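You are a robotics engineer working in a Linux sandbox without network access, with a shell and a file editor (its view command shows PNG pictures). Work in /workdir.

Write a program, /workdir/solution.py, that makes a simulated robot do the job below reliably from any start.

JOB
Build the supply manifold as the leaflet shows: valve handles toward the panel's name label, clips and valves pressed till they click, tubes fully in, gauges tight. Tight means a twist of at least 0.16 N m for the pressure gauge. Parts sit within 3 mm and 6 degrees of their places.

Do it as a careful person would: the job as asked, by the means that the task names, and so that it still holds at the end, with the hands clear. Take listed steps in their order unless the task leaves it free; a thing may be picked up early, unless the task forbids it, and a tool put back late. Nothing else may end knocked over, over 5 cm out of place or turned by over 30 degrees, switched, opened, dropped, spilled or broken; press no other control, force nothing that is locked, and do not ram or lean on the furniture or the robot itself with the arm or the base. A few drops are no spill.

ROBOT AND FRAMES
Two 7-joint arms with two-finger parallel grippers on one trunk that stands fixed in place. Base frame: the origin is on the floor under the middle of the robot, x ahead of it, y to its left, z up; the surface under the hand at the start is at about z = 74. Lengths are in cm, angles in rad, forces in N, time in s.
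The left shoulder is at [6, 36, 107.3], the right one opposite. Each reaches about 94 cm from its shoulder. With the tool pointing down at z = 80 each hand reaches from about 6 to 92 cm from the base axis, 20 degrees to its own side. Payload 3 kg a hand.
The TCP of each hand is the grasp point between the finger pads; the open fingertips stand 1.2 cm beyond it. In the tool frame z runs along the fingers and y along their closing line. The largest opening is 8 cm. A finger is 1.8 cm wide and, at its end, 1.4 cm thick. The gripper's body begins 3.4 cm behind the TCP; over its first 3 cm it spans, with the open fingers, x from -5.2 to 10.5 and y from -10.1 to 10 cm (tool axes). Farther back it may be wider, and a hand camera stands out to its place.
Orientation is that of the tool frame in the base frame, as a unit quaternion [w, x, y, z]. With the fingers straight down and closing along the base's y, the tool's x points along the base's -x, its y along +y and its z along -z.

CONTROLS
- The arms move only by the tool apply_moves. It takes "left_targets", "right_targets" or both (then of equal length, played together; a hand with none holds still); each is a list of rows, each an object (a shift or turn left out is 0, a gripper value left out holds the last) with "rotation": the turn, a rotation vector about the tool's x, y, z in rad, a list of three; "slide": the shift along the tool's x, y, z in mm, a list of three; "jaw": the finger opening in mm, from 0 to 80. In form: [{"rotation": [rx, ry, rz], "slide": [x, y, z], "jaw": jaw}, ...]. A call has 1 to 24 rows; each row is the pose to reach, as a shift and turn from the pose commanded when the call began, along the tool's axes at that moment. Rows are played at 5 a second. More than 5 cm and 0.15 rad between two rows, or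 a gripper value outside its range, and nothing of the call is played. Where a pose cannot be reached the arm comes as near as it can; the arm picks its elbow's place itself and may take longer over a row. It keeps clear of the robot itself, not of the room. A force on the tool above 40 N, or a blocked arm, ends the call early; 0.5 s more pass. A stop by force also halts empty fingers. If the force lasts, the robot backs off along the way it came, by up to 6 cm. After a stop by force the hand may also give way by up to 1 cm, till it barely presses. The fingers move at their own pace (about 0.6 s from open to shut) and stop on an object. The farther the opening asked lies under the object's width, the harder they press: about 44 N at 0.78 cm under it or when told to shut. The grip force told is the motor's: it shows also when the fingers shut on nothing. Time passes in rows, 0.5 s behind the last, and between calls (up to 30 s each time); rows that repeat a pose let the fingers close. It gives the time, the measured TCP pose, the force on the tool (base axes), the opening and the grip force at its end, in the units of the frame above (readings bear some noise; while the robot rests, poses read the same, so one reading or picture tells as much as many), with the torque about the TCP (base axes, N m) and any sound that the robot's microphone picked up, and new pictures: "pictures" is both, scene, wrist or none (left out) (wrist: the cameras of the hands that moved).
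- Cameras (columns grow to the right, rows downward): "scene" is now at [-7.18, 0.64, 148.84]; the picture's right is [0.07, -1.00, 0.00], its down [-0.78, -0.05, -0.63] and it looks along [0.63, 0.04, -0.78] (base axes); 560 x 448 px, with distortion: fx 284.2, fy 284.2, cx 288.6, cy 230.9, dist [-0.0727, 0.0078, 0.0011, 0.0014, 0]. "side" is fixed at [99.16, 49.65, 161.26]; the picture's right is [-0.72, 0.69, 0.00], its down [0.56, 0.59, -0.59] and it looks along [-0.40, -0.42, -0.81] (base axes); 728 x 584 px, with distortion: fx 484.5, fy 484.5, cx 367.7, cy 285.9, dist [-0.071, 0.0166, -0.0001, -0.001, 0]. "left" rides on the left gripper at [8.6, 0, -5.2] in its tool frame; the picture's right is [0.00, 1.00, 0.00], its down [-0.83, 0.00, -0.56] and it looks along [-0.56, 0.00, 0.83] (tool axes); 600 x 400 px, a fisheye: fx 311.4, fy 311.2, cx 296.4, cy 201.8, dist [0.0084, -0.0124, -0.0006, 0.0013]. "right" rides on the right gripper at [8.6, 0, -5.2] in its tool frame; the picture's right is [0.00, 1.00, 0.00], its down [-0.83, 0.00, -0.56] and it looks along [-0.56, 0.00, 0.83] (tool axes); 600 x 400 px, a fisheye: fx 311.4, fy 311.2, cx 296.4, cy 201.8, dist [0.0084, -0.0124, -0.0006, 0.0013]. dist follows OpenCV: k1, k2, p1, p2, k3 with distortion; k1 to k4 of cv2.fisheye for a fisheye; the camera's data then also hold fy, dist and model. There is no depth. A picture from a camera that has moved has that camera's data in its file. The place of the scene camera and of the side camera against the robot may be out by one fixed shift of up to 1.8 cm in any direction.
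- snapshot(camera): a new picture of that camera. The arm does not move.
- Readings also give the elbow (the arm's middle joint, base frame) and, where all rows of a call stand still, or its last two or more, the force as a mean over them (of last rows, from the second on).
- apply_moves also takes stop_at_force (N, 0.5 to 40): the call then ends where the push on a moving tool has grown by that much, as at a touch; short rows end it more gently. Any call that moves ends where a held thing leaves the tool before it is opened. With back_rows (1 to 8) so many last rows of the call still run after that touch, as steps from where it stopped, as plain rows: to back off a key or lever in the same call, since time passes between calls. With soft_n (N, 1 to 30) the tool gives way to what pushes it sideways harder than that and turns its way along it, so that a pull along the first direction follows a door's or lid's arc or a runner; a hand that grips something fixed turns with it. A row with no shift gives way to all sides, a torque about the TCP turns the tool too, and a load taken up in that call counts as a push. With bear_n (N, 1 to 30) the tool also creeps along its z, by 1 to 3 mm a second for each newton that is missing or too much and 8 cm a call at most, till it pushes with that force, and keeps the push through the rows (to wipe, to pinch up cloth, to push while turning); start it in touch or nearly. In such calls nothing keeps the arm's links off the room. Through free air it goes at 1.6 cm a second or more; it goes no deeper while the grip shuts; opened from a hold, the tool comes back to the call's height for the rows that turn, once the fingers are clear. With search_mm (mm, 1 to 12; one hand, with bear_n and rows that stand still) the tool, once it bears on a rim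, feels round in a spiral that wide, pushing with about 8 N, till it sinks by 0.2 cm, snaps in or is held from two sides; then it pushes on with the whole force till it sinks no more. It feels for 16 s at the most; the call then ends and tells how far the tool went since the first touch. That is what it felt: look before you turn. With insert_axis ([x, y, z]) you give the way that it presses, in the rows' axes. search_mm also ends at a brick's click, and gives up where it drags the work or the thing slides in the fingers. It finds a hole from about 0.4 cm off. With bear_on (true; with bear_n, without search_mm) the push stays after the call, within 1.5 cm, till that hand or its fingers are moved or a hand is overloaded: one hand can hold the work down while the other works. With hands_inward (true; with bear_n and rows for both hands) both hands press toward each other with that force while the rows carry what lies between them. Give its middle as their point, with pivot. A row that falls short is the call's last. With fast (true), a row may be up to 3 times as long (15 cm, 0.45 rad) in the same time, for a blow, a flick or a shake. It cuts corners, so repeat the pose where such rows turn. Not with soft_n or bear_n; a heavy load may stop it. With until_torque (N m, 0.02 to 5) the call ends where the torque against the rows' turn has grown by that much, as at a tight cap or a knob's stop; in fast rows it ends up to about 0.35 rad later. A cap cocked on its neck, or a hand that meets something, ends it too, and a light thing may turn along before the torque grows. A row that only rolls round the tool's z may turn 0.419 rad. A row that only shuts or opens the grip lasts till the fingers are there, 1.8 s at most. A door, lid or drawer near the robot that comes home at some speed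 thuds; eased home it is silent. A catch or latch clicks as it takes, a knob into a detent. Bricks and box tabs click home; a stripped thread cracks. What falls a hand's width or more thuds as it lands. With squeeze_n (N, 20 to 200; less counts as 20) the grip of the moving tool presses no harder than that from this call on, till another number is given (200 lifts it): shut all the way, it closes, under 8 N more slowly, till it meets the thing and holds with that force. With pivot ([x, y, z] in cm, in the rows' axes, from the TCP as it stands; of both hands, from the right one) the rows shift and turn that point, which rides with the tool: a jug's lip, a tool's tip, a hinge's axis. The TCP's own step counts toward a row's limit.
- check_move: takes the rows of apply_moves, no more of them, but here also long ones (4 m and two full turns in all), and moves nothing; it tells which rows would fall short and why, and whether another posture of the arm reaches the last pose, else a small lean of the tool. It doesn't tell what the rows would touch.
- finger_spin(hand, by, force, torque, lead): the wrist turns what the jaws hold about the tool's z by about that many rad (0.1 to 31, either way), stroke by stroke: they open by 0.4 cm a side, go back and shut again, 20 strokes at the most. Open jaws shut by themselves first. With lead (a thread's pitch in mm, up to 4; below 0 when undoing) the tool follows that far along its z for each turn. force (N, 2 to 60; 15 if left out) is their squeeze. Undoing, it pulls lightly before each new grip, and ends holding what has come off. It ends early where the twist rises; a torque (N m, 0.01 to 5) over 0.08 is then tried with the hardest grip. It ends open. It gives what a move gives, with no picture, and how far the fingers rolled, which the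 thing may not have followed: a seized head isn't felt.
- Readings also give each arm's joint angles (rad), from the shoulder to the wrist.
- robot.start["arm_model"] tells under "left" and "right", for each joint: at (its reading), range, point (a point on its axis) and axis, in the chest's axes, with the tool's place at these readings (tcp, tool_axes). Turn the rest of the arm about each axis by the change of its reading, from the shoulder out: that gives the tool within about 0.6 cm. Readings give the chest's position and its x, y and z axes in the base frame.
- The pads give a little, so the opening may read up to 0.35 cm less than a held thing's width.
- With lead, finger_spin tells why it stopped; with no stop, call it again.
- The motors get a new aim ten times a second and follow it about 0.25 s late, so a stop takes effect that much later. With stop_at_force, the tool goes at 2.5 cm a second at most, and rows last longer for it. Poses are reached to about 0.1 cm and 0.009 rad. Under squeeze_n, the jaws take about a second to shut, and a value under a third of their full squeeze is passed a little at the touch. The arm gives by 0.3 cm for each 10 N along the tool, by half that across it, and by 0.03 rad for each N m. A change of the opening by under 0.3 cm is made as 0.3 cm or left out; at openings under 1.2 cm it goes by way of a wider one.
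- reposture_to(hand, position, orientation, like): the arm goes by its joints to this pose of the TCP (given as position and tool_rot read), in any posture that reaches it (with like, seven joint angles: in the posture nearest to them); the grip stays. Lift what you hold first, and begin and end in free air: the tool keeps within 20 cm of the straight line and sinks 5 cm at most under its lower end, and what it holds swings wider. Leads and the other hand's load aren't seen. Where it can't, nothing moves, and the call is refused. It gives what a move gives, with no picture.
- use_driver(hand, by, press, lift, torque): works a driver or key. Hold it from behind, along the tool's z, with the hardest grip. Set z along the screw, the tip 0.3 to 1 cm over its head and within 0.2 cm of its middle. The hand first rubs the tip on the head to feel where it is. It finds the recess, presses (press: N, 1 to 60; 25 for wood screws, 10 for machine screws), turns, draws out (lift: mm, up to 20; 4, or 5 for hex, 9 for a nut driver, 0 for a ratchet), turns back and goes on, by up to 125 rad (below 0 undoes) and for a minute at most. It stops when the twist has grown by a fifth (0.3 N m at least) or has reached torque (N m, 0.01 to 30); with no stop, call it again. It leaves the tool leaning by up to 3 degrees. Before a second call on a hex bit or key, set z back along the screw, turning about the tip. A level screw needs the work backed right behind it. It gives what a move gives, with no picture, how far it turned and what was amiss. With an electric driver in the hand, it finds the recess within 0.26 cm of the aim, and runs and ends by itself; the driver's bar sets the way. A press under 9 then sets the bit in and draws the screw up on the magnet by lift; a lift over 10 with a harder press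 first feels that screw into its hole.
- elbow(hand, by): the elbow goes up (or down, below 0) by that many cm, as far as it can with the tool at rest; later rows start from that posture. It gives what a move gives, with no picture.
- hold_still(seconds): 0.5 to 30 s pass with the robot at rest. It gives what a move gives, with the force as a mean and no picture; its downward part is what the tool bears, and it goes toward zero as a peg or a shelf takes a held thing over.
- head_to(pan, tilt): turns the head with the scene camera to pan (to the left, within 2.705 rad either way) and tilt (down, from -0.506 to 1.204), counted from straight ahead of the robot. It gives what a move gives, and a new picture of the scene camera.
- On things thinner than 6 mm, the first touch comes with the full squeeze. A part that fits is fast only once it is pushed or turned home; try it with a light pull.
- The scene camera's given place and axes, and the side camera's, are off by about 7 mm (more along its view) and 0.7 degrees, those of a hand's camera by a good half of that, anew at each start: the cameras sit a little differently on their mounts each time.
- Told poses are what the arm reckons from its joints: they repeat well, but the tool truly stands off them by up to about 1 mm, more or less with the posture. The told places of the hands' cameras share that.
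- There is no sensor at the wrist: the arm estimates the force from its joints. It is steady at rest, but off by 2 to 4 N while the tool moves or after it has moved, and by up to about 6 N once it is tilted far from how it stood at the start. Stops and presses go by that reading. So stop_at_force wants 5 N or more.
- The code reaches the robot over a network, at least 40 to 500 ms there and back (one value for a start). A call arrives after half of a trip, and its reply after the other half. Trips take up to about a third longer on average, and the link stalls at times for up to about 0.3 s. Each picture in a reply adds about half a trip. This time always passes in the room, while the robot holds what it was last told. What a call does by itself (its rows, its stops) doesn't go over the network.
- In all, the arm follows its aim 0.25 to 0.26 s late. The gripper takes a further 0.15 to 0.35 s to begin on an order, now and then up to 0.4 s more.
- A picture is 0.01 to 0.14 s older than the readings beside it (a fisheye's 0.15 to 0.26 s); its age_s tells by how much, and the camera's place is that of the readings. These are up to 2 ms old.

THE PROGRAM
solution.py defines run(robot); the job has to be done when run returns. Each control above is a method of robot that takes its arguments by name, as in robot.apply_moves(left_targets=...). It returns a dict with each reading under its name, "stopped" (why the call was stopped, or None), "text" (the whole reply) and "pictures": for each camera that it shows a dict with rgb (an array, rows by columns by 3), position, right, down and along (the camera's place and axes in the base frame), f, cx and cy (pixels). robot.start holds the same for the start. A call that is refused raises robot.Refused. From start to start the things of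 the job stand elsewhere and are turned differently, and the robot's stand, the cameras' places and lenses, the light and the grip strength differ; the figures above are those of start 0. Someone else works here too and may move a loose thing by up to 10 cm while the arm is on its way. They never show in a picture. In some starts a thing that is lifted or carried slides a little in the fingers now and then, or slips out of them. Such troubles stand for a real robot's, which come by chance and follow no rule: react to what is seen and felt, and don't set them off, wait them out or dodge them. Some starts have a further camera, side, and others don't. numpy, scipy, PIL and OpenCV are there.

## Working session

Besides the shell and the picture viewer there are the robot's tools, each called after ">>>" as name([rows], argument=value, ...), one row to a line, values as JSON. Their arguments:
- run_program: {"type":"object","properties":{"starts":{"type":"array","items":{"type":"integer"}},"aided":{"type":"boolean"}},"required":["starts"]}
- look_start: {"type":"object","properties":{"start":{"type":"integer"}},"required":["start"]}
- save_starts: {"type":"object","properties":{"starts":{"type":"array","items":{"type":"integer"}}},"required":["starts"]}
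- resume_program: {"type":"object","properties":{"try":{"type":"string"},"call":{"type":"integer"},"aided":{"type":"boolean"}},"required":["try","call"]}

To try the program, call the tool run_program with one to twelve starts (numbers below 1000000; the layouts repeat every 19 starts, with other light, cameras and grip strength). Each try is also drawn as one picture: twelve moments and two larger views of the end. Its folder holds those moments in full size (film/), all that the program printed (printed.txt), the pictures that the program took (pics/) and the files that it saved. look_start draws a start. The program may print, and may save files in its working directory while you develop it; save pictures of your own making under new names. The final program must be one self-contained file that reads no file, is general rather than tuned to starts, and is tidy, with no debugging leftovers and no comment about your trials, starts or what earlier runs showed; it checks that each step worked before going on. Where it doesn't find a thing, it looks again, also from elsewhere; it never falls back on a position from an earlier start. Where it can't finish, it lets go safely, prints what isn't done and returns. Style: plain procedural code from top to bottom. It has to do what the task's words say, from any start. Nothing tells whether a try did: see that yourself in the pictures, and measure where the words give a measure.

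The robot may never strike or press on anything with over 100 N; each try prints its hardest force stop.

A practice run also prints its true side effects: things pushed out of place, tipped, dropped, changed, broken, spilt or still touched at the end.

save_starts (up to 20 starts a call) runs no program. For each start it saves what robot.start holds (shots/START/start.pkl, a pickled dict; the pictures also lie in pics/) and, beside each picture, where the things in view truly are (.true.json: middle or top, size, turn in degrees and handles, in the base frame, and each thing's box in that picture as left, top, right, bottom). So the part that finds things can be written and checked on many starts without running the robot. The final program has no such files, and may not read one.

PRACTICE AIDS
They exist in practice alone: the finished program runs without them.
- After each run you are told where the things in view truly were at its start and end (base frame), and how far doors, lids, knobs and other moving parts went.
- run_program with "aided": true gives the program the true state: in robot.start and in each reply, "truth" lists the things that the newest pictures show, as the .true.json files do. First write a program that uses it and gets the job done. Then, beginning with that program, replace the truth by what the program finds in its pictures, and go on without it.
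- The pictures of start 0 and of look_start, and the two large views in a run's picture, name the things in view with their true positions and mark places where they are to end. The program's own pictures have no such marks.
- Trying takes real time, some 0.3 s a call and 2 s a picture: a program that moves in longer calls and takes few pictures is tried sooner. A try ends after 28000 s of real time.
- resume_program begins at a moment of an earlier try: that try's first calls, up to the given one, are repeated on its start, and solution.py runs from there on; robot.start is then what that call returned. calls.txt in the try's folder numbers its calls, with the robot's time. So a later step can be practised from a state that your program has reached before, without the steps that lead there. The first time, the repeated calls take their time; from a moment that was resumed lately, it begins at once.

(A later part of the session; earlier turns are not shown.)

```bash
cd /workdir && cat src/h_look.py src/x_dev.py
```

```text
# ---------------------------------------------------------------- looking

CAMERA = frame((8.6, 0, -5.2), (-0.563, 0, 0.8265), Y)
STOCK = {"header": {"red": 1, "blue": 1}, "tube": {"red": 3, "blue": 3}, "gauge": {None: 2},
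         "valve": {"red": 3, "blue": 3}, "clip": {None: 4}}
UNSEEN = TABLE + 8.6


def look(arm):
    """A new view from a hand's camera."""
    hands = np.concatenate([hand_solids(tool_pose(which), opening(which), which == arm) for which in ARMS])
    loads = [(hold.thing, placed(hold.thing.pose, hold.thing.solids, 0.2)) for hold in state.holds.values()]
    for _, solids in loads:
        solids["colour"] = COLOURS.index("other")
    view = new_view(arm, state.robot.snapshot(camera=arm)["pictures"][arm], hands, loads)
    return read_colours(view) if arm in state.gain else view


def view_pose(target, distance, bearing, slant):
    """The tool pose at which its camera looks at the target, `slant` off the vertical."""
    turned = turn(Z, bearing) @ turn(Y, 0.598 - slant) @ DOWN
    camera = turned @ CAMERA
    return moved(turned, np.asarray(target) - camera[..., :3, 2] * distance - camera[..., :3, 3])


def views_from(arm, poses):
    """Views, one by one, from those of the tool poses that the hand gets to."""
    for where in poses:
        if room_around(obstacles(), where[None], carried_points(arm))[0] >= 0.3 and posture(arm, where[None])[1][0] > 0.05:
            try:
                travel(arm, where, detours=OTHER[arm] not in state.holds)
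            except Setback:
                continue
            yield look(arm)


def free_arms(target):
    """The arms that hold nothing, the nearer first."""
    return sorted(set(ARMS) - set(state.holds), key=lambda arm: norm(state.model[arm].points[0] - target))


def look_round(target, distance=24):
    """Views of a place from several sides."""
    views = []
    for arm in free_arms(target):
        if len(views) < 4:
            bearings = SIDE[arm] * np.array([1.0, 0.0, -1.0, -2.0, -3.0])
            views += views_from(arm, [*view_pose(target, distance, bearings, 0.55), view_pose(target, distance + 4, 0, 0.1)])
    return views


def tour():
    """Views of the whole table: from high up, round the middle, round each side, and from straight above."""
    stations = [(26, 30, 42, 0, 0.35), (30, 4, 42, -0.4, 0.45)]
    stations += [(21, 3, 30, bearing, 0.5) for bearing in (0.9, -0.2, -1.5, -2.8)]
    stations += [(22, 34, 32, bearing, 0.55) for bearing in (-3, -2, -1, 0, 1)]
    stations += [(36, 30, 29, 0, 0.3), (22, 44, 29, 0, 0.15), (8, 34, 29, 0, 0.15), (16, 20, 29, 0, 0.15)]
    views = []
    for arm, side in SIDE.items():
        views += views_from(arm, [view_pose((state.front + x, state.middle + side * y, TABLE + 2), distance, side * bearing, slant)
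                                  for x, y, distance, bearing, slant in stations])
        retire(arm)
    return views


def lay_ground(level, doubt):
    """Starts the ground afresh at a level, with the walls and the stand behind the leaflet."""
    xs, ys = (CORNER[:, None, None] + CELL * np.indices(CELLS)).astype(np.float32)
    state.ground = np.where((ys > state.left - 1) | (xs > state.back - 1), WALL, level).astype(np.float32)
    for leaflet in (thing for thing in state.things if thing.kind == "leaflet"):
        x, y, _ = leaflet.pose[:3, 3]
        across = (xs - x) * leaflet.pose[0, 1] + (ys - y) * leaflet.pose[1, 1]
        behind = (xs - x) * leaflet.pose[1, 1] - (ys - y) * leaflet.pose[0, 1] + doubt
        slope = np.minimum(TABLE + 1 + behind / math.tan(LEAN), TABLE + 27 + doubt)
        state.ground = np.maximum(state.ground, np.float32(slope * (np.abs(across) < 21 + doubt) * (behind > 0)))


def look_ahead():
    """Finds the table and the leaflet with the head's camera."""
    for pan, tilt in ((0, 0.9), (0.1, 0.8), (-0.1, 1.0)):
        picture = command("head_to", pan=pan, tilt=tilt)["pictures"]["scene"]
        state.gain["scene"] = white_balance([picture["rgb"]])
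        view = read_colours(new_view("scene", picture))
        if find_table(view):
            state.things = find_leaflet(view)
            if state.things:
                return
    raise Setback("the table with the leaflet is not in sight")


def survey():
    """Finds everything on the table, and how the hands' cameras sit on their mounts."""
    look_ahead()
    leaflet = state.things[0]
    lay_ground(UNSEEN, 2.0)
    views = tour()
    for arm in ARMS:
        state.gain[arm] = white_balance([view.rgb for view in views if view.camera == arm])
    views = [read_colours(view) for view in views]
    find(evidence(views), views, "panel", {None: 1})
    if state.things[-1].kind != "panel":
        raise Setback("the panel is not in sight")
    state.panel = state.things[-1]
    refine(views, [state.panel], (), (10, 8, 6, 4, 3), [flat_prior(state.panel)], calibrate=True)
    refine(best_views(views, leaflet, 10), [leaflet], [state.panel], (16, 12, 8, 5, 3))
    volume = evidence(views)
    lay_ground(TABLE, 0.4)
    mark_cloth(volume)
    for kind, wanted in {"board": {None: 2}, **STOCK}.items():
        find(volume, views, kind, wanted)
    mark_pegs()
    for _ in range(2):
        refine(views, state.things[1:], [leaflet], (3, 2), [belief(thing, 0.5) for thing in state.things[1:]], calibrate=True)
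    if lacking():
        search()


def belief(thing, give):
    """The prior of a known thing."""
    if thing.mounted:
        home = state.panel.pose @ thing.home
        return prior(thing, home, home, [0.12, 0.1, 0.03, 0.008, 0.04 / thing.size, 0.12 / thing.size])
    return resting_prior(thing, give) if thing.kind in PARTS else flat_prior(thing, give)


def loose_parts():
    return [thing for thing in standing() if thing.kind in PARTS and not thing.mounted]


def forget(things):
    """Drops things from what is known; till they are found again, the hands keep high near their places."""
    state.things = [thing for thing in state.things if not among(thing, things)]
    state.lost += things


def lacking():
    """How many parts of each kind and colour have no known place."""
    counts = {kind: {colour: count - sum((thing.kind, thing.colour) == (kind, colour) for thing in state.things)
                     for colour, count in wanted.items()} for kind, wanted in STOCK.items()}
    return {kind: {colour: count for colour, count in wanted.items() if count > 0}
            for kind, wanted in counts.items() if max(wanted.values()) > 0}


def take_stock(views, hints):
    """Checks the known things against new views, and searches these for the parts that are lacking."""
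    if not fit_panel(views, 1.0):
        find_panel(views)
    forget(astray(views, loose_parts(), loose_parts()))
    volume = evidence(views) if lacking() else None
    for kind, wanted in lacking().items():
        known = len(state.things)
        find(volume, views, kind, wanted, [hint.pose for hint in hints if hint.kind == kind])
        astray(views, state.things[known:], state.things[known:])


def search(hints=()):
    """Looks for the lost things: round their last places first, then all over the table."""
    hints, spots = [*state.lost, *hints], [thing.pose[:2, 3] for thing in state.lost]
    ground, raised = state.ground, np.maximum(state.ground, UNSEEN)
    try:
        while spots:
            spot = np.clip(spots[0], (state.front + 5, state.right + 5), (state.front + 50, state.left - 10))
            spots = [other for other in spots[1:] if norm(other - spot) > 12]
            state.ground = raised
            views = look_round(np.append(spot, TABLE + 2), 30)
            state.ground = ground
            take_stock(views, hints)
        if lacking():
            state.ground = raised
            views = tour()
            state.ground = ground
            take_stock(views, hints)
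    finally:
        state.ground, state.lost = ground, []


def astray(views, things, updated=()):
    """Those of the things that the views show not to be in their places; the `updated` keep their fitted poses."""
    things, gone = [thing for thing in things if best_views(views, thing, 1)], []
    if not things:
        return []
    before = [thing.pose for thing in things]
    others = [thing for thing in standing() if not among(thing, things)]
    found = refine(views, things, others, (8, 6, 4, 3), [belief(thing, 0.2) for thing in things])
    for index, thing in enumerate(things):
        thing.support, thing.border = support(found, index)
        if not among(thing, updated):
            thing.pose = before[index]
        if thing.border > 25 and thing.support < (LIKELY if among(thing, updated) else 0.25):
            gone.append(thing)
        elif thing.border > 8 and thing.support < 0.25 and bareness(views, thing) > 0.35:
            gone.append(thing)
    return gone


def check_surroundings(views, target):
    """Checks that the loose parts still are where they were, and fits the target's pose anew."""
    gone = astray(views, [thing for thing in loose_parts() if gap(thing.pose, target.pose)[0] < 28], [target])
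    if gone:
        forget(gone)
        raise Setback(f"a {gone[0].kind} is no longer where it was")


def handle_offset(views, valve):
    """How far along its axis a valve's handle sits from the middle of its body."""
    found, ends = refine(views, [valve], neighbours(valve), (4, 3, 3), [belief(valve, 0.2)]), np.zeros((2, 2, 2))
    for edges in found:
        along, handle = edges.normals @ valve.pose[:3, 2], edges.owners == len(valve.solids) - 1
        trust = edges.clear * edges.worth * (np.abs(along) > 0.8) / (1 + (edges.offsets / 2.5) ** 4)
        np.add.at(ends, (1 * handle, 1 * (along > 0)), np.stack([trust * edges.offsets * edges.pixel, trust], 1))
    (body_low, body_high), (handle_low, handle_high) = ends[..., 0] / (ends[..., 1] + 0.2)
    return (handle_high - handle_low - body_high + body_low) / 2


def tell_ends(valve):
    """Looks straight across a lying valve to tell its ends apart: the handle sits a little nearer the lower one."""
    across = np.cross(Z, valve.pose[:3, 2])
    bearing = math.atan2(across[1], across[0]) + math.pi * (across @ valve.pose[:3, 1] < 0)
    stations = [(0, 0.45), (0, 0.15), (math.pi, 0.0), (1.57, 0.0), (-1.57, 0.0), (0.8, 0.0), (-0.8, 0.0)]
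    poses = [view_pose(valve.pose[:3, 3], distance, bearing + swing, slant)
             for distance in (19, 23, 28) for swing, slant in stations]
    views, offset = [], 0
    for view in itertools.chain(*(views_from(arm, poses) for arm in free_arms(valve.pose[:3, 3]))):
        views.append(view)
        check_surroundings(views, valve)
        offset = handle_offset(views, valve)
        if len(views) > 4 or len(views) > 1 and abs(offset) > 0.025:
            break
    if offset > 0:
        valve.pose = valve.pose @ FLIP
    valve.top_known = True


def carry_panel(before):
    """Lets the mounted parts follow the panel from its former pose."""
    for thing in state.things:
        if thing.mounted:
            thing.pose = state.panel.pose @ inverse(before) @ thing.pose


def fit_panel(views, give):
    """Fits the panel to the views; tells whether they bear it out."""
    panel = state.panel
    for reaches in ((10, 7, 5), (4, 3, 3)):
        before = panel.pose
        panel.support, panel.border = support(refine(views, [panel], neighbours(panel), reaches, [flat_prior(panel, give)]))
        carry_panel(before)
    return panel.support > 0.35 or panel.border < 40


def find_panel(views):
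    """Finds the panel again, after someone has moved it."""
    panel, tried = state.panel, []
    for where, _ in itertools.islice(flat_guesses(evidence(views), "panel"), 12):
        if norm(where[:3, 3] - panel.pose[:3, 3]) < 25 or tried:
            before, panel.pose = panel.pose, where
            carry_panel(before)
            fit_panel(views, 3.0)
            fit_panel(views, 3.0)
            tried.append((panel.support * (panel.border > 40), panel.pose))
    share, where = max(tried, key=lambda entry: entry[0], default=(0, panel.pose))
    before, panel.pose = panel.pose, where
    carry_panel(before)
    if share < LIKELY:
        raise Setback("the panel is not in sight")


PADS = np.array([(x, 0, z) for x in (-0.7, 0, 0.7) for z in (-0.3, 0.3, 0.9)])


def pinched(hold, tool):
    """Whether both pads would touch the held part as it is placed now."""
    solids = placed(hold.thing.pose, hold.thing.solids)
    return all(distance_to(solids, place(tool, PADS + side * hold.width / 2 * Y)).min() < 0.25 for side in (-1, 1))


def fit_held(arm, views):
    """Measures how a part sits in the fingers; a slide is believed only where it fits the views clearly better.

    One camera always has the same sight of the part, so its small corrections are not added up.
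    """
    hold, tool = state.holds[arm], tool_pose(arm)
    thing, expected = hold.thing, tool @ hold.correction @ inverse(hold.grasp)
    slides = combinations(shift(x=np.array([0, 0.6, -0.6])), shift(z=np.array([0, 0.6, -0.6])),
                          turn(Y, np.array([0, 0.3, -0.3])))
    slides = sorted(slides, key=lambda slide: norm(move_vector(slide) * [1, 1, 1, 2, 2, 2]))
    trials = [(np.eye(4), [0.12, 0.04, 0.06, 0.02, 0.05, 0.02], (12, 9, 7, 5, 4, 4), 0.0)]
    trials += [(slide, [0.3, 0.05, 0.3, 0.04, 0.15, 0.04], (16, 12, 9, 7, 5, 4, 4), 0.12) for slide in slides]
    tried = [(0.25, thing.pose)]
    for slide, spreads, reaches, handicap in trials:
        if max(share for share, _ in tried) < SURE:
            thing.pose = tool @ slide @ inverse(tool) @ expected
            found = refine(views, [thing], neighbours(thing, 25), reaches, [prior(thing, thing.pose, tool, spreads)])
            tried.append(((support(found)[0] - handicap) * pinched(hold, tool), thing.pose))
    thing.support, thing.pose = max(tried, key=lambda entry: entry[0])
    distance, angle = gap(expected, thing.pose)
    slid = distance + 3 * angle > 0.55
    hold.grasp = inverse(thing.pose) @ tool
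    hold.correction = np.eye(4) if slid or len(views) > 1 else inverse(tool) @ expected @ hold.grasp
    hold.doubtful = len(views) == 1 and (hold.doubtful or slid or thing.support < 0.45)


def side_views(arm):
    """Views of what one hand holds, from the other hand's camera."""
    other, target = OTHER[arm], state.holds[arm].thing.pose[:3, 3]
    bearings = SIDE[other] * np.array([-1.4, -0.7, -2.1, 0.0])
    poses = np.concatenate([view_pose(target, distance, bearings, 0.95) for distance in (27, 33)])
    apart = distance_to(carried_solids(arm, tool_pose(arm)), place(poses, PALM_POINTS[::4])).min(1)
    views = list(itertools.islice(views_from(other, poses[apart > 5]), 2))
    retire(other)
    return views


# ---- dev helpers
import pickle, time, traceback, os, resource
DEV = SimpleNamespace(calls=0, views=[], truth=None)
def true_error(t,axes=np.eye(3)):
    if not DEV.truth: return ''
    c=place(t.pose,[{'panel':(0,0,3.35),'header':(0,0,1.15),'valve':(0,-0.65,0)}.get(t.kind,(0,0,0))])[0]
    L=[x for x in DEV.truth if t.kind in x['name'] and norm(c-x['centre'])<5]
    if not L: return ' T?'
    x=min(L,key=lambda x:norm(c-x['centre'])); yaw=math.degrees(math.atan2(t.pose[1,0],t.pose[0,0])); tilt=math.degrees(math.acos(np.clip(t.pose[2,2],-1,1)))
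    return f" T[err {np.round((c-x['centre'])@axes,2)} dyaw {(yaw-x['yaw']+180)%360-180:.0f} tilt {tilt:.0f}/{x['tilt']} z {x['centre'][2]}]"
def log(*a):
    with open('log.txt','a') as f: f.write(' '.join(map(str,a))+'\n')
def sp(T):
    return f"{np.round(T[:3,3],2)} r{np.round(np.degrees(turn_vector(T)),1)}"
class Counted:
    def __init__(s,r): s.r=r
    def __getattr__(s,k):
        v=getattr(s.r,k)
        if k in ('start','Refused'): return v
        def f(**a):
            DEV.calls+=1
            r=v(**a)
            if k=='snapshot': DEV.truth=r.get('truth')
            return r
        return f
_command=command
def command(control,**a):
    r=_command(control,**a)
    arms=[k for k in ARMS if k+'_targets' in a or a.get('hand')==k]
    extra=[l for l in r['text'].split('\n') if not any(l.startswith(k) for k in ('left_','right_','clock','chest','head','left joints allow','right joints allow','stops so far','hardest press'))]
    opts={k:(np.round(v,2).tolist() if isinstance(v,list) else v) for k,v in a.items() if 'targets' not in k and k!='hand'}
    for arm in arms or ['left']:
        rows=a.get(arm+'_targets')
        last='' if not rows else f"{len(rows)}r {np.round(rows[-1]['slide'],1)} {np.round(norm(np.array(rows[-1]['rotation'])),2)} j{np.round(rows[-1].get('jaw',-1))}"
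        log(f"  #{DEV.calls} {r['clock']:.1f} {control[:5]} {arm[0]} {last} {opts or ''} -> p={r[arm+'_position']} F={r.get(arm+'_mean force',r[arm+'_wrist_force'])} M={r[arm+'_wrist_torque']} o={opening(arm)} g={r[arm+'_gripper_force']} q={np.round(joints(arm),2).tolist()} ap={arms_apart(arm,joints(arm)[None],joints(OTHER[arm])[None])[0]:.0f} | {' / '.join(extra)}")
    return r
def light(things): return [{k:v for k,v in vars(t).items() if k not in ('solids','size','spacing','rims','dense','points')} for t in things]
_look=look
def look(arm):
    v=_look(arm); v.n=DEV.calls+1
    log(f"  #{DEV.calls} look {arm} pic {v.n}")
    with open('views.pkl','ab') as f:
        pickle.dump(dict(n=v.n,arm=arm,hands=v.hands,loads=[([t is l for t in state.things].index(True),s) for l,s in v.loads],things=light(state.things),mount=dict(state.mount),
          truth=DEV.truth,tool={a:tool_pose(a) for a in ARMS},holds={a:([t is h.thing for t in state.things].index(True),h.grasp,h.width) for a,h in state.holds.items()}),f)
    return v
_refine=refine
def refine(views,things,*a,**k):
    found=_refine(views,things,*a,**k)
    if len(views)<=2 and OVERLAYS:
        for e in found:
            im=np.sqrt(2.0*e.view.light).clip(0,255).astype(np.uint8); im=cv2.resize(im,None,fx=2,fy=2,interpolation=cv2.INTER_CUBIC)
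            c,r=project(e.view,e.points)
            for x,y,o,q in zip(c,r,e.offsets,e.clear):
                col=(255,0,255) if q<0.15 else (0,255,0) if abs(o)<0.8 else (255,255,0) if o>0 else (0,255,255)
                cv2.circle(im,(int(((x+0.5)*2-0.5)*16),int(((y+0.5)*2-0.5)*16)),20,col,-1,cv2.LINE_AA,4)
            cv2.imwrite(f"o{e.view.n:04d}_{things[0].kind if len(things)==1 else 'all'}.jpg",im[...,::-1])
    return found
def traced(name,after=None,before=None):
    inner=globals()[name]
    def outer(*a,**k):
        b=before(*a,**k) if before else None
        try: r=inner(*a,**k)
        except Setback as e:
            log(f'!! {name}: {e}'); raise
        if after: log(f'{name}:',after(b,r,*a,**k))
        return r
    globals()[name]=outer
traced('fit_held',lambda b,r,arm,views:f"{state.holds[arm].thing.kind} sup {state.holds[arm].thing.support:.2f} moved in tool {sp(inverse(state.holds[arm].grasp)@b)} now {sp(state.holds[arm].thing.pose)}{' DOUBT'*bool(state.holds[arm].doubtful)}{true_error(state.holds[arm].thing,tool_pose(arm)[:3,:3])}",lambda arm,views:state.holds[arm].grasp)
traced('fit_panel',lambda b,r,*a:f"sup {state.panel.support:.2f}/{state.panel.border:.0f} moved {sp(inverse(b)@state.panel.pose)}",lambda *a:state.panel.pose)
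traced('astray',lambda b,r,views,things,upd=():' '.join(f"{t.kind[0]}{getattr(t,'support',-1):.2f}/{getattr(t,'border',0):.0f}" for t in things if best_views(views,t,1))+' | '+' '.join(sp(moved(t.pose@inverse(pose(rotation=p[:3,:3])),-p[:3,3])) for t,p in zip(upd,b) if t)+f' GONE {[(t.kind,np.round(t.pose[:3,3],1)) for t in r]}'*bool(r),lambda views,things,upd=():[t.pose if t else None for t in upd])
traced('plan_step',lambda b,p,c,seat:f"{time.process_time()-b:.1f}s cost {p.cost:.1f}"+(f" {p.thing.kind} at {sp(p.thing.pose)} {p.arm} w{p.width:.2f} grasp {sp(p.grasp)} lean {np.degrees(np.arccos(np.clip(-(p.thing.pose@p.grasp)[2,2],-1,1))):.0f} way {p.way and (sp(p.way.grasp),round(float(p.way.room),1))} mounting {p.mounting} goal {sp(p.goal)}" if np.isfinite(p.cost) else ''),lambda *a:time.process_time())
traced('mount',lambda b,r,arm,step:f"DONE {step.kind} off seat {sp(inverse(seat_of(step))@step.part.pose)} in panel {sp(inverse(state.panel.pose)@step.part.pose)} t={state.reply['clock']}")
traced('sits_on_seat',lambda b,r,t,step,views:f"{r} sup {t.support:.2f}/{t.border:.0f} off {sp(inverse(seat_of(step))@t.pose)}{true_error(t)} panel{true_error(state.panel)}")
traced('handle_offset',lambda b,r,views,t:f"{r:.3f} views {[v.n for v in views]} {true_error(t)}")
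traced('tighten',lambda b,r,*a:(r,state.reply['stopped'])); traced('push_in'); traced('push_from_above',lambda *a:'DONE'); traced('side_views',lambda b,r,*a:len(r)); traced('tell_ends'); traced('next_pick'); traced('bring_within_grasp'); traced('get_rid_of_load',lambda *a:'DONE')
traced('hand_over',lambda *a:'DONE',lambda giver,way:log('handover',giver,sp(way.meeting),'take',sp(way.grasp),way.width,way.room))
traced('inspect',lambda *a:[i for i,s in enumerate(state.steps) if not s.part],lambda:checkpoint())
traced('search',lambda *a:f'lacking {lacking()}')
traced('set_down',lambda *a:'DONE'); traced('pick',lambda *a:'DONE'); traced('line_up',lambda *a:'DONE'); traced('travel')
traced('survey',lambda *a:f'cpu {time.process_time():.0f} lacking {lacking()}\n'+'\n'.join(f"   {t.kind} {t.colour} {sp(t.pose)} {getattr(t,'support',0):.2f}" for t in state.things)+f"\n mounts {[sp(m) for m in state.mount.values()]}")
def checkpoint():
    d={k:v for k,v in vars(state).items() if k not in ('robot','reply','things','panel','steps','holds','lost','model','ground')}
    idx=lambda t:None if t is None else [t is o for o in state.things].index(True)
    d.update(things=light(state.things),panel=idx(state.panel),parts=[idx(s.part) for s in state.steps],ground=cv2.imencode('.png',np.round((state.ground-70)*100).astype(np.uint16))[1],
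             holds={a:dict(vars(h),thing=idx(h.thing)) for a,h in state.holds.items()},model=state.model)
    pickle.dump(d,open(f'state{DEV.calls:04d}.pkl','wb')); log(f'== checkpoint {DEV.calls}')
def restore(d):
    vars(state).update(d); state.lost=[]; state.things=[]
    for t in d['things']:
        n=new_thing(t['kind'],t['colour'],t['pose']); vars(n).update(t); state.things.append(n)
    state.panel=state.things[d['panel']]; state.steps=leaflet_steps()
    for s,i in zip(state.steps,d['parts']): s.part=None if i is None else state.things[i]
    state.holds={a:SimpleNamespace(**dict(h,thing=state.things[h['thing']])) for a,h in d['holds'].items()}
    state.ground=(cv2.imdecode(d['ground'],-1)/100+70).astype(np.float32)
traced('advance',None,lambda step:checkpoint())
def run(robot):
    np.set_printoptions(linewidth=250,suppress=True,legacy='1.25')
    robot=Counted(robot)
    try:
        if RESUME:
            import base64
            restore(pickle.loads(base64.b64decode(RESUME))); state.robot,state.reply=robot,robot.start; DEV.calls=RESUME_CALL
        else:
            begin(robot); prepare()
        dev_job()
        finish()
    except Exception: print(traceback.format_exc()); log(traceback.format_exc())
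    print('clock',state.reply['clock'],'cpu',round(time.process_time()),'MB',resource.getrusage(0).ru_maxrss//1000)
def dev_job():
    if not ORDER: return work()
    for i in ORDER:
        if not state.steps[i].part and not accomplish(state.steps[i]): break
```

```bash
cd /workdir && cat rep.py t28.py t29.py ev.py; cat build.py; ls runs | tail -15
```

```text
"""offline replay helpers for executor runs"""
from lib import *
from crop import picfiles
def records(run):
    out={}
    with open(f'/workdir/runs/{run}/views.pkl','rb') as f:
        while True:
            try: r=pickle.load(f); out[r['n']]=r
            except EOFError: return out
def things_of(light):
    out=[]
    for t in light:
        n=new_thing(t['kind'],t['colour'],t['pose']); vars(n).update(t); out.append(n)
    return out
def open_state(run,n=None):
    fs=sorted(glob.glob(f'/workdir/runs/{run}/state*.pkl')); f=[x for x in fs if n is None or int(x[-8:-4])<=n][-1:] or fs[:1]
    d=pickle.load(open(f[0],'rb')); vars(state).update(d); state.things=things_of(d['things']); state.panel=state.things[d['panel']]; state.lost=[]
    state.ground=(cv2.imdecode(d['ground'],-1)/100+70).astype(np.float32); state.steps=leaflet_steps()
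    for s,i in zip(state.steps,d['parts']): s.part=None if i is None else state.things[i]
    state.holds={a:SimpleNamespace(**dict(h,thing=state.things[h['thing']])) for a,h in d['holds'].items()}
_cache={}
def view_at(run,n,world=True):
    """the view n; with world, also the state as it was when that was taken"""
    if run not in _cache: _cache[run]=records(run),picfiles(run)
    r=_cache[run][0][n]
    if world:
        open_state(run,n); state.things=things_of(r['things']); state.panel=[t for t in state.things if t.kind=='panel'][0]; state.mount=dict(r['mount'])
        state.holds={a:SimpleNamespace(thing=state.things[i],grasp=g,width=w) for a,(i,g,w) in r['holds'].items()}
        state.reply={}
        for a,T in r['tool'].items():
            x,y,z,w=Rotation.from_matrix(T[:3,:3]).as_quat(); state.reply[a+'_position']=T[:3,3]; state.reply[a+'_tool_rot']=[w,x,y,z]
    v=new_view(r['arm'],load_pic(_cache[run][1][n]),r['hands'],[(state.things[i] if world else None,s) for i,s in r['loads']]); v.n=n
    return read_colours(v)
def flat(v,T,w,res):
    xs,ys=np.meshgrid(np.arange(-w*res,w*res+1)/res,-np.arange(-w*res,w*res+1)/res)
    P=place(T,np.stack([xs,ys,0*xs],-1).reshape(-1,3)).reshape(xs.shape+(3,)); c,r=project(v,P)
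    return cv2.remap((v.rgb*state.gain[v.camera]).clip(0,255).astype(np.uint8),c.astype(np.float32),r.astype(np.float32),cv2.INTER_CUBIC)
def save(ims,cols,name='a',gamma=1.0):
    ims=list(ims)
    while len(ims)%cols: ims.append(0*ims[0])
    im=np.vstack([np.hstack(ims[i:i+cols]) for i in range(0,len(ims),cols)])
    cv2.imwrite(f'/workdir/v/{name}.png',(255*(im[...,::-1]/255)**gamma).astype(np.uint8))
from rep import *
v=view_at('019_start381',151); open_state('019_start381',150); state.reply.update({a+'_opening':3.8 for a in ARMS})
for t in state.things:
    if t.kind=='header' or -30<t.pose[1,3]<-5: print(t.kind,t.colour,show_pose(t.pose))
h=[t for t in state.things if t.kind=='header' and not t.mounted][0]; seat=seat_of(state.steps[1])
w=wishes_for(h,seat,True); a=access(h,h.pose); print({k:v.min() for k,v in w.items()},{k:v.min() for k,v in a.items()})
print(plan_parking(h,a,w).cost, plan_clearing(h,w).cost, [t.kind for t in in_the_way(state.steps[1])])
save([v.rgb[::-1,::-1]],1)
from rep import *
run='019_start385'; R=records(run); n=max(k for k in R if k<=600); v=view_at(run,n); open_state(run,599); state.reply.update({a+'_opening':3.8 for a in ARMS})
arm=holder(); h=state.holds[arm]; step=[s for s in state.steps if not s.part][0]; T=(seat_of(step)@h.grasp)[None]; maps=obstacles()
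print(arm,np.round(h.grasp,2),np.round(T[0],2))
for back in (0,2,4): print(finger_room(maps,T@shift(z=-back),np.array([3.5])),room_around(maps,T@shift(z=-back),PALM_POINTS))
a,r=posture(arm,T); print(a,r,links_room(maps,arm,a),arms_apart(arm,a,posture(OTHER[arm],rest_pose(OTHER[arm],ALOFT)[None])[0]))
print(show_pose(state.panel.pose))
"""python3 ev.py RUN [before] [after]: context of every setback in a log"""
import sys,re
L=open(f'/workdir/runs/{sys.argv[1]}/log.txt').read().split('\n'); b=int(sys.argv[2]) if len(sys.argv)>2 else 5; a=int(sys.argv[3]) if len(sys.argv)>3 else 0
pat=sys.argv[4] if len(sys.argv)>4 else '!! advance'
def short(l): return re.sub(r' q=\[[^]]*\]| M=\[[^]]*\]|; the commanded.*| ap=\d+','',l)[:235]
for i,l in enumerate(L):
    if re.search(pat,l):
        j=max(k for k in range(i) if L[k].startswith('plan_step') or k==0)
        print('>>',short(L[j])); seg=[x for x in L[j+1:i] if not x.startswith('!!') and not x.startswith('astray') and not x.startswith('fit_panel') and ' look ' not in x]
        for x in seg[-b:]: print(short(x))
        print(short(l))
        for x in [x for x in L[i+1:i+200] if not x.startswith('  #') and not x.startswith('!!')][:a]: print('     ',short(x))
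"""python3 build.py [--final] [--order 0,1,2] [--resume RUN CALL] [--extra file] [--quiet]"""
import sys,glob,base64
a=sys.argv[1:]
s='\n\n\n'.join(open(f).read().strip() for f in sorted(glob.glob('/workdir/src/[a-w]_*.py')))+'\n'
if '--final' not in a:
    s+=open('/workdir/src/x_dev.py').read()
    s+=f"\nORDER={eval('['+a[a.index('--order')+1]+']') if '--order' in a else None}\nOVERLAYS={'--quiet' not in a}\nRESUME=None\n"
    if '--resume' in a:
        run,call=a[a.index('--resume')+1:][:2]
        s+=f"RESUME={base64.b64encode(open(f'/workdir/runs/{run}/state{int(call):04d}.pkl','rb').read())!r}\nRESUME_CALL={int(call)}\n"
    if '--extra' in a: s+=open(a[a.index('--extra')+1]).read()
open('/workdir/solution.py','w').write(s); compile(s,'solution.py','exec'); print(len(s.split('\n')),'lines')
019_start389
019_start390
019_start391
020_start381
020_start386
020_start388
020_start389
020_start390
020_start392
020_start393
020_start394
020_start395
020_start396
020_start397
020_start398
```

```bash
cd /workdir && for r in 388 389 398; do echo "=== $r"; python3 ev.py 020_start$r 4 1 | head -24; done
```

```text
=== 388
>> plan_step: 0.8s cost 6.3 clip at [65.77 11.26 75.5 ] r[  -0.    -0.1 -153.5] left w5.80 grasp [-0.45  0.    0.7 ] r[180.   0.   0.] lean 0 way None mounting True goal [45.02 -2.28 80.42] r[-0. -0.  1.]
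  #123 218.3 apply l 16r [-290.5 -247.7  436.2] 0.46 j67.0  -> p=[66.08, 11.39, 90.25] F=[-0.7, -0.6, 0.9] o=6.7 g=0.1 | 
  #125 220.1 apply l 4r [ -1.5   0.4 100.3] 0.0 j67.0  -> p=[66.19, 11.45, 80.17] F=[-0.7, 1.6, 0.9] o=6.7 g=0.0 | 
!! advance: a clip is no longer where it was
      fit_panel: sup 0.83/885 moved [0.14 0.   0.01] r[ 0.  -0.1 -0.1]
>> plan_step: 0.8s cost 2.3 clip at [ 51.68 -32.22  75.48] r[ -0.   -0.  -40.5] right w5.80 grasp [ 0.  -0.   0.7] r[  -0. -180.   -0.] lean 0 way None mounting True goal [45.14 -2.33 80.38] r[ 0. -0.  1.]
  #188 339.2 apply r 5r [0. 0. 0.] 0.0 j0.0  -> p=[51.64, -32.3, 76.16] F=[0.75, 0.33, 0.96] o=5.75 g=32.7 | 
  #189 341.1 apply r 8r [ -0.1  -0.  -40. ] 0.0 j-1 {'stop_at_force': 14.2} -> p=[51.64, -32.29, 79.69] F=[0.8, -0.3, 0.1] o=2.25 g=0.1 | stopped in row 7 (right hand): the held thing left the tool
  #190 343.5 apply r 5r [0. 0. 0.] 0.0 j67.0  -> p=[51.64, -32.3, 79.7] F=[0.65, 0.68, -0.19] o=6.7 g=0.2 | 
  #191 345.6 apply r 7r [  0.   0. -50.] 0.0 j-1  -> p=[51.66, -32.26, 84.68] F=[1.0, -0.2, -0.7] o=6.7 g=0.1 | 
!! advance: the right hand did not get to its aim (stopped in row 7 (right hand): the held thing left the tool
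      fit_panel: sup 0.81/1125 moved [-0.03  0.    0.04] r[-0.  -0.  -0.1]
>> plan_step: 0.8s cost 3.2 clip at [ 51.62 -32.2   75.48] r[ -0.    0.  -40.8] left w5.80 grasp [-0.26  0.    0.97] r[  0. 165.   0.] lean 15 way None mounting True goal [45.12 -2.31 80.42] r[-0. -0.  1.]
side_views: 2
fit_held: clip sup 0.40 moved in tool [ 0.13 -0.06 -0.07] r[-0.2  0.8 -0.1] now [45.8  -2.19 86.12] r[ -0.  -11.8  -1.5] T?
  #226 413.5 apply l 10r [ 2.   1.9 42. ] 0.21 j-1 {'stop_at_force': 9} -> p=[44.84, -2.43, 82.26] F=[0.5, -1.8, 2.3] o=5.75 g=32.8 | stopped in row 9 (left hand): the force on the tool changed by as much as was asked
  #227 415.6 apply l 7r [-11.7  -0.2 -27.6] 0.0 j-1  -> p=[44.81, -2.44, 85.26] F=[-0.2, -0.3, 0.6] o=5.75 g=32.4 | 
!! advance: the left hand did not get to its aim (stopped in row 9 (left hand): the force on the tool changed by as much as was asked
      == checkpoint 228
>> plan_step: 0.8s cost 3.2 clip at [ 51.62 -32.2   75.48] r[ -0.    0.  -40.8] left w5.80 grasp [-0.26  0.    0.97] r[  0. 165.   0.] lean 15 way None mounting True goal [45.12 -2.31 80.42] r[-0. -0.  1.]
  #226 413.5 apply l 10r [ 2.   1.9 42. ] 0.21 j-1 {'stop_at_force': 9} -> p=[44.84, -2.43, 82.26] F=[0.5, -1.8, 2.3] o=5.75 g=32.8 | stopped in row 9 (left hand): the force on the tool changed by as much as was asked
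  #227 415.6 apply l 7r [-11.7  -0.2 -27.6] 0.0 j-1  -> p=[44.81, -2.44, 85.26] F=[-0.2, -0.3, 0.6] o=5.75 g=32.4 | 
  #228 417.2 apply l 5r [0. 0. 0.] 0.0 j0.0  -> p=[44.81, -2.44, 85.25] F=[-0.07, -0.29, 0.75] o=5.75 g=32.9 | 
== checkpoint 228
=== 389
>> plan_step: 0.1s cost 1.8 header at [ 52.02 -10.47  75.45] r[-0.2 -0.1 88.7] right w2.90 grasp [-0.3  0.   0.8] r[  0. 180.   0.] lean 0 way None mounting True goal [ 73.54 -12.38  78.42] r[ -0.1   0.1 -89.2]
  #89 175.0 repos l  {'position': [37.0, 36.0, 110.0], 'orientation': [0.0, 0.0, 1.0, 0.0], 'like': [0.0, -0.79, 0.0, 2.7, 0.0, 1.24, -0.0]} -> p=[37.01, 35.96, 109.99] F=[0.0, -1.1, -1.7] o=3.81 g=0.1 | 
  #90 176.1 apply l 2r [ 0.1  0.4 -0.1] 0.0 j-1  -> p=[37.03, 35.94, 110.0] F=[0.0, -1.2, -1.6] o=3.81 g=0.0 | 
  #91 179.7 apply r 14r [-150.8  251.9  197.1] 1.55 j38.0  -> p=[52.06, -10.85, 90.18] F=[0.8, -0.6, -1.1] o=3.85 g=0.1 | 
  #93 181.7 apply r 4r [-1.5  2.3 99.3] 0.01 j38.0  -> p=[51.89, -10.6, 80.39] F=[0.2, 3.6, -1.2] o=3.85 g=1.0 | 
!! advance: a header is no longer where it was
      fit_panel: sup 0.93/1683 moved [ 0.04 -0.02 -0.03] r[ 0.  0. -0.]
>> plan_step: 0.3s cost 1.5 clip at [ 59.54 -33.01  75.47] r[  0.   -0.  -52.9] right w1.80 grasp [0.  0.  0.7] r[ 127.3 -127.3    0. ] lean 0 way None mounting True goal [ 64.86 -24.72  80.41] r[ -0.    0.  -89.2]
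  #279 506.7 apply r 5r [0. 0. 0.] 0.0 j0.0  -> p=[59.49, -32.96, 76.13] F=[0.53, -1.46, -0.83] o=1.7 g=27.7 | 
  #280 509.2 apply r 8r [ -0.1   0.1 -40. ] 0.0 j-1 {'stop_at_force': 14.2} -> p=[59.5, -32.96, 80.13] F=[0.6, -0.4, -1.3] o=1.7 g=28.4 | 
fit_held: clip sup 0.69 moved in tool [-0.04  0.03 -0.06] r[ 0.3 -0.  -0.1] now [ 59.52 -32.91  79.49] r[  0.1  -0.2 -53. ] T?
pick: DONE
!! advance: the clip is not gripped in a way that suits its place
      == checkpoint 282
>> plan_step: 0.3s cost 1.5 clip at [ 59.54 -33.01  75.47] r[  0.   -0.  -52.9] right w1.80 grasp [0.  0.  0.7] r[ 127.3 -127.3    0. ] lean 0 way None mounting True goal [ 64.86 -24.72  80.41] r[ -0.    0.  -89.2]
fit_held: clip sup 0.69 moved in tool [-0.04  0.03 -0.06] r[ 0.3 -0.  -0.1] now [ 59.52 -32.91  79.49] r[  0.1  -0.2 -53. ] T?
pick: DONE
  #282 511.5 apply r 5r [0. 0. 0.] 0.0 j0.0  -> p=[59.5, -32.97, 80.13] F=[0.54, -0.26, -1.18] o=1.7 g=28.0 | 
== checkpoint 282
!! advance: the clip is not gripped in a way that suits its place
      == checkpoint 283
>> plan_step: 0.3s cost 1.5 clip at [ 59.54 -33.01  75.47] r[  0.   -0.  -52.9] right w1.80 grasp [0.  0.  0.7] r[ 127.3 -127.3    0. ] lean 0 way None mounting True goal [ 64.86 -24.72  80.41] r[ -0.    0.  -89.2]
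  #282 511.5 apply r 5r [0. 0. 0.] 0.0 j0.0  -> p=[59.5, -32.97, 80.13] F=[0.54, -0.26, -1.18] o=1.7 g=28.0 | 
== checkpoint 282
=== 398
>> plan_step: 0.6s cost 7.2 clip at [41.83 30.18 74.9 ] r[-126.2   -2.2 -126.3] right w5.80 grasp [ 1.1   0.   -0.18] r[-90.   -0.  155.9] lean 30 way ('[-0.    0.    0.85] r[127.3 127.3   0. ]', 2.5) mounting True goal [67.69 -6.49 80.41
  #300 551.6 apply l 2r [ 0.3 -0.8  0.9] 0.0 j-1  -> p=[67.82, -6.5, 82.23] F=[-3.3, 4.8, 30.7] o=0.0 g=31.9 | 
  #301 552.9 apply l 2r [  0.3  -0.3 -11.1] 0.0 j-1  -> p=[67.79, -6.49, 82.24] F=[1.9, 1.2, 0.0] o=0.0 g=0.0 | stopped in row 2 (left hand): the force on the tool passed its limit at 42 N (the readings are from after the stop)
  #302 554.8 apply l 6r [ -0.1  -0.  -40. ] 0.0 j-1  -> p=[67.75, -6.45, 86.17] F=[1.2, 0.7, -1.2] o=0.0 g=0.1 | 
push_from_above: DONE
!! advance: the clip does not click, so it has to be turned over
      == checkpoint 302
>> plan_step: 0.7s cost 5.4 clip at [67.67 -6.45 80.43] r[ 12.3 179.2   0.5] left w5.80 grasp [ 0.    0.   -0.35] r[ -0.  -0. 180.] lean 1 way ('[-0.   0.   0.7] r[-127.3  127.3   -0. ]', 3.0) mounting True goal [67.75 -6.39 80.41] r[-0. 
  #323 600.1 apply l 12r [  -0.    0. -100.] 0.0 j-1  -> p=[60.45, 6.25, 97.02] F=[-3.7, -1.1, -4.7] o=6.76 g=0.2 | 
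fit_held: clip sup 0.73 moved in tool [-0.07  0.01 -0.05] r[-1.6 -0.2  0.3] now [59.7  -4.05 97.72] r[ 85.2  27.3 -33.3] T[err [-0.09  0.07  0.05] dyaw -1 tilt 88/88 z 97.6]
  #325 604.4 apply l 16r [ 293.2   44.9 -269. ] 1.72 j-1  -> p=[36.93, 36.07, 109.88] F=[0.4, 0.7, -1.6] o=6.76 g=0.1 | 
hand_over: DONE
!! advance: the clip is not gripped in a way that suits its place
      == checkpoint 326
>> plan_step: 0.7s cost 5.4 clip at [67.67 -6.45 80.43] r[ 12.3 179.2   0.5] left w5.80 grasp [ 0.    0.   -0.35] r[ -0.  -0. 180.] lean 1 way ('[-0.   0.   0.7] r[-127.3  127.3   -0. ]', 3.0) mounting True goal [67.75 -6.39 80.41] r[-0. 
  #325 604.4 apply l 16r [ 293.2   44.9 -269. ] 1.72 j-1  -> p=[36.93, 36.07, 109.88] F=[0.4, 0.7, -1.6] o=6.76 g=0.1 | 
hand_over: DONE
  #326 606.3 apply r 5r [0. 0. 0.] 0.0 j0.0  -> p=[59.63, -4.71, 97.69] F=[1.28, -1.14, -0.83] o=1.71 g=42.7 | 
== checkpoint 326
!! advance: the clip is not gripped in a way that suits its place
      == checkpoint 327
>> plan_step: 0.7s cost 5.4 clip at [67.67 -6.45 80.43] r[ 12.3 179.2   0.5] left w5.80 grasp [ 0.    0.   -0.35] r[ -0.  -0. 180.] lean 1 way ('[-0.   0.   0.7] r[-127.3  127.3   -0. ]', 3.0) mounting True goal [67.75 -6.39 80.41] r[-0. 
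  #326 606.3 apply r 5r [0. 0. 0.] 0.0 j0.0  -> p=[59.63, -4.71, 97.69] F=[1.28, -1.14, -0.83] o=1.71 g=42.7 | 
== checkpoint 326
```

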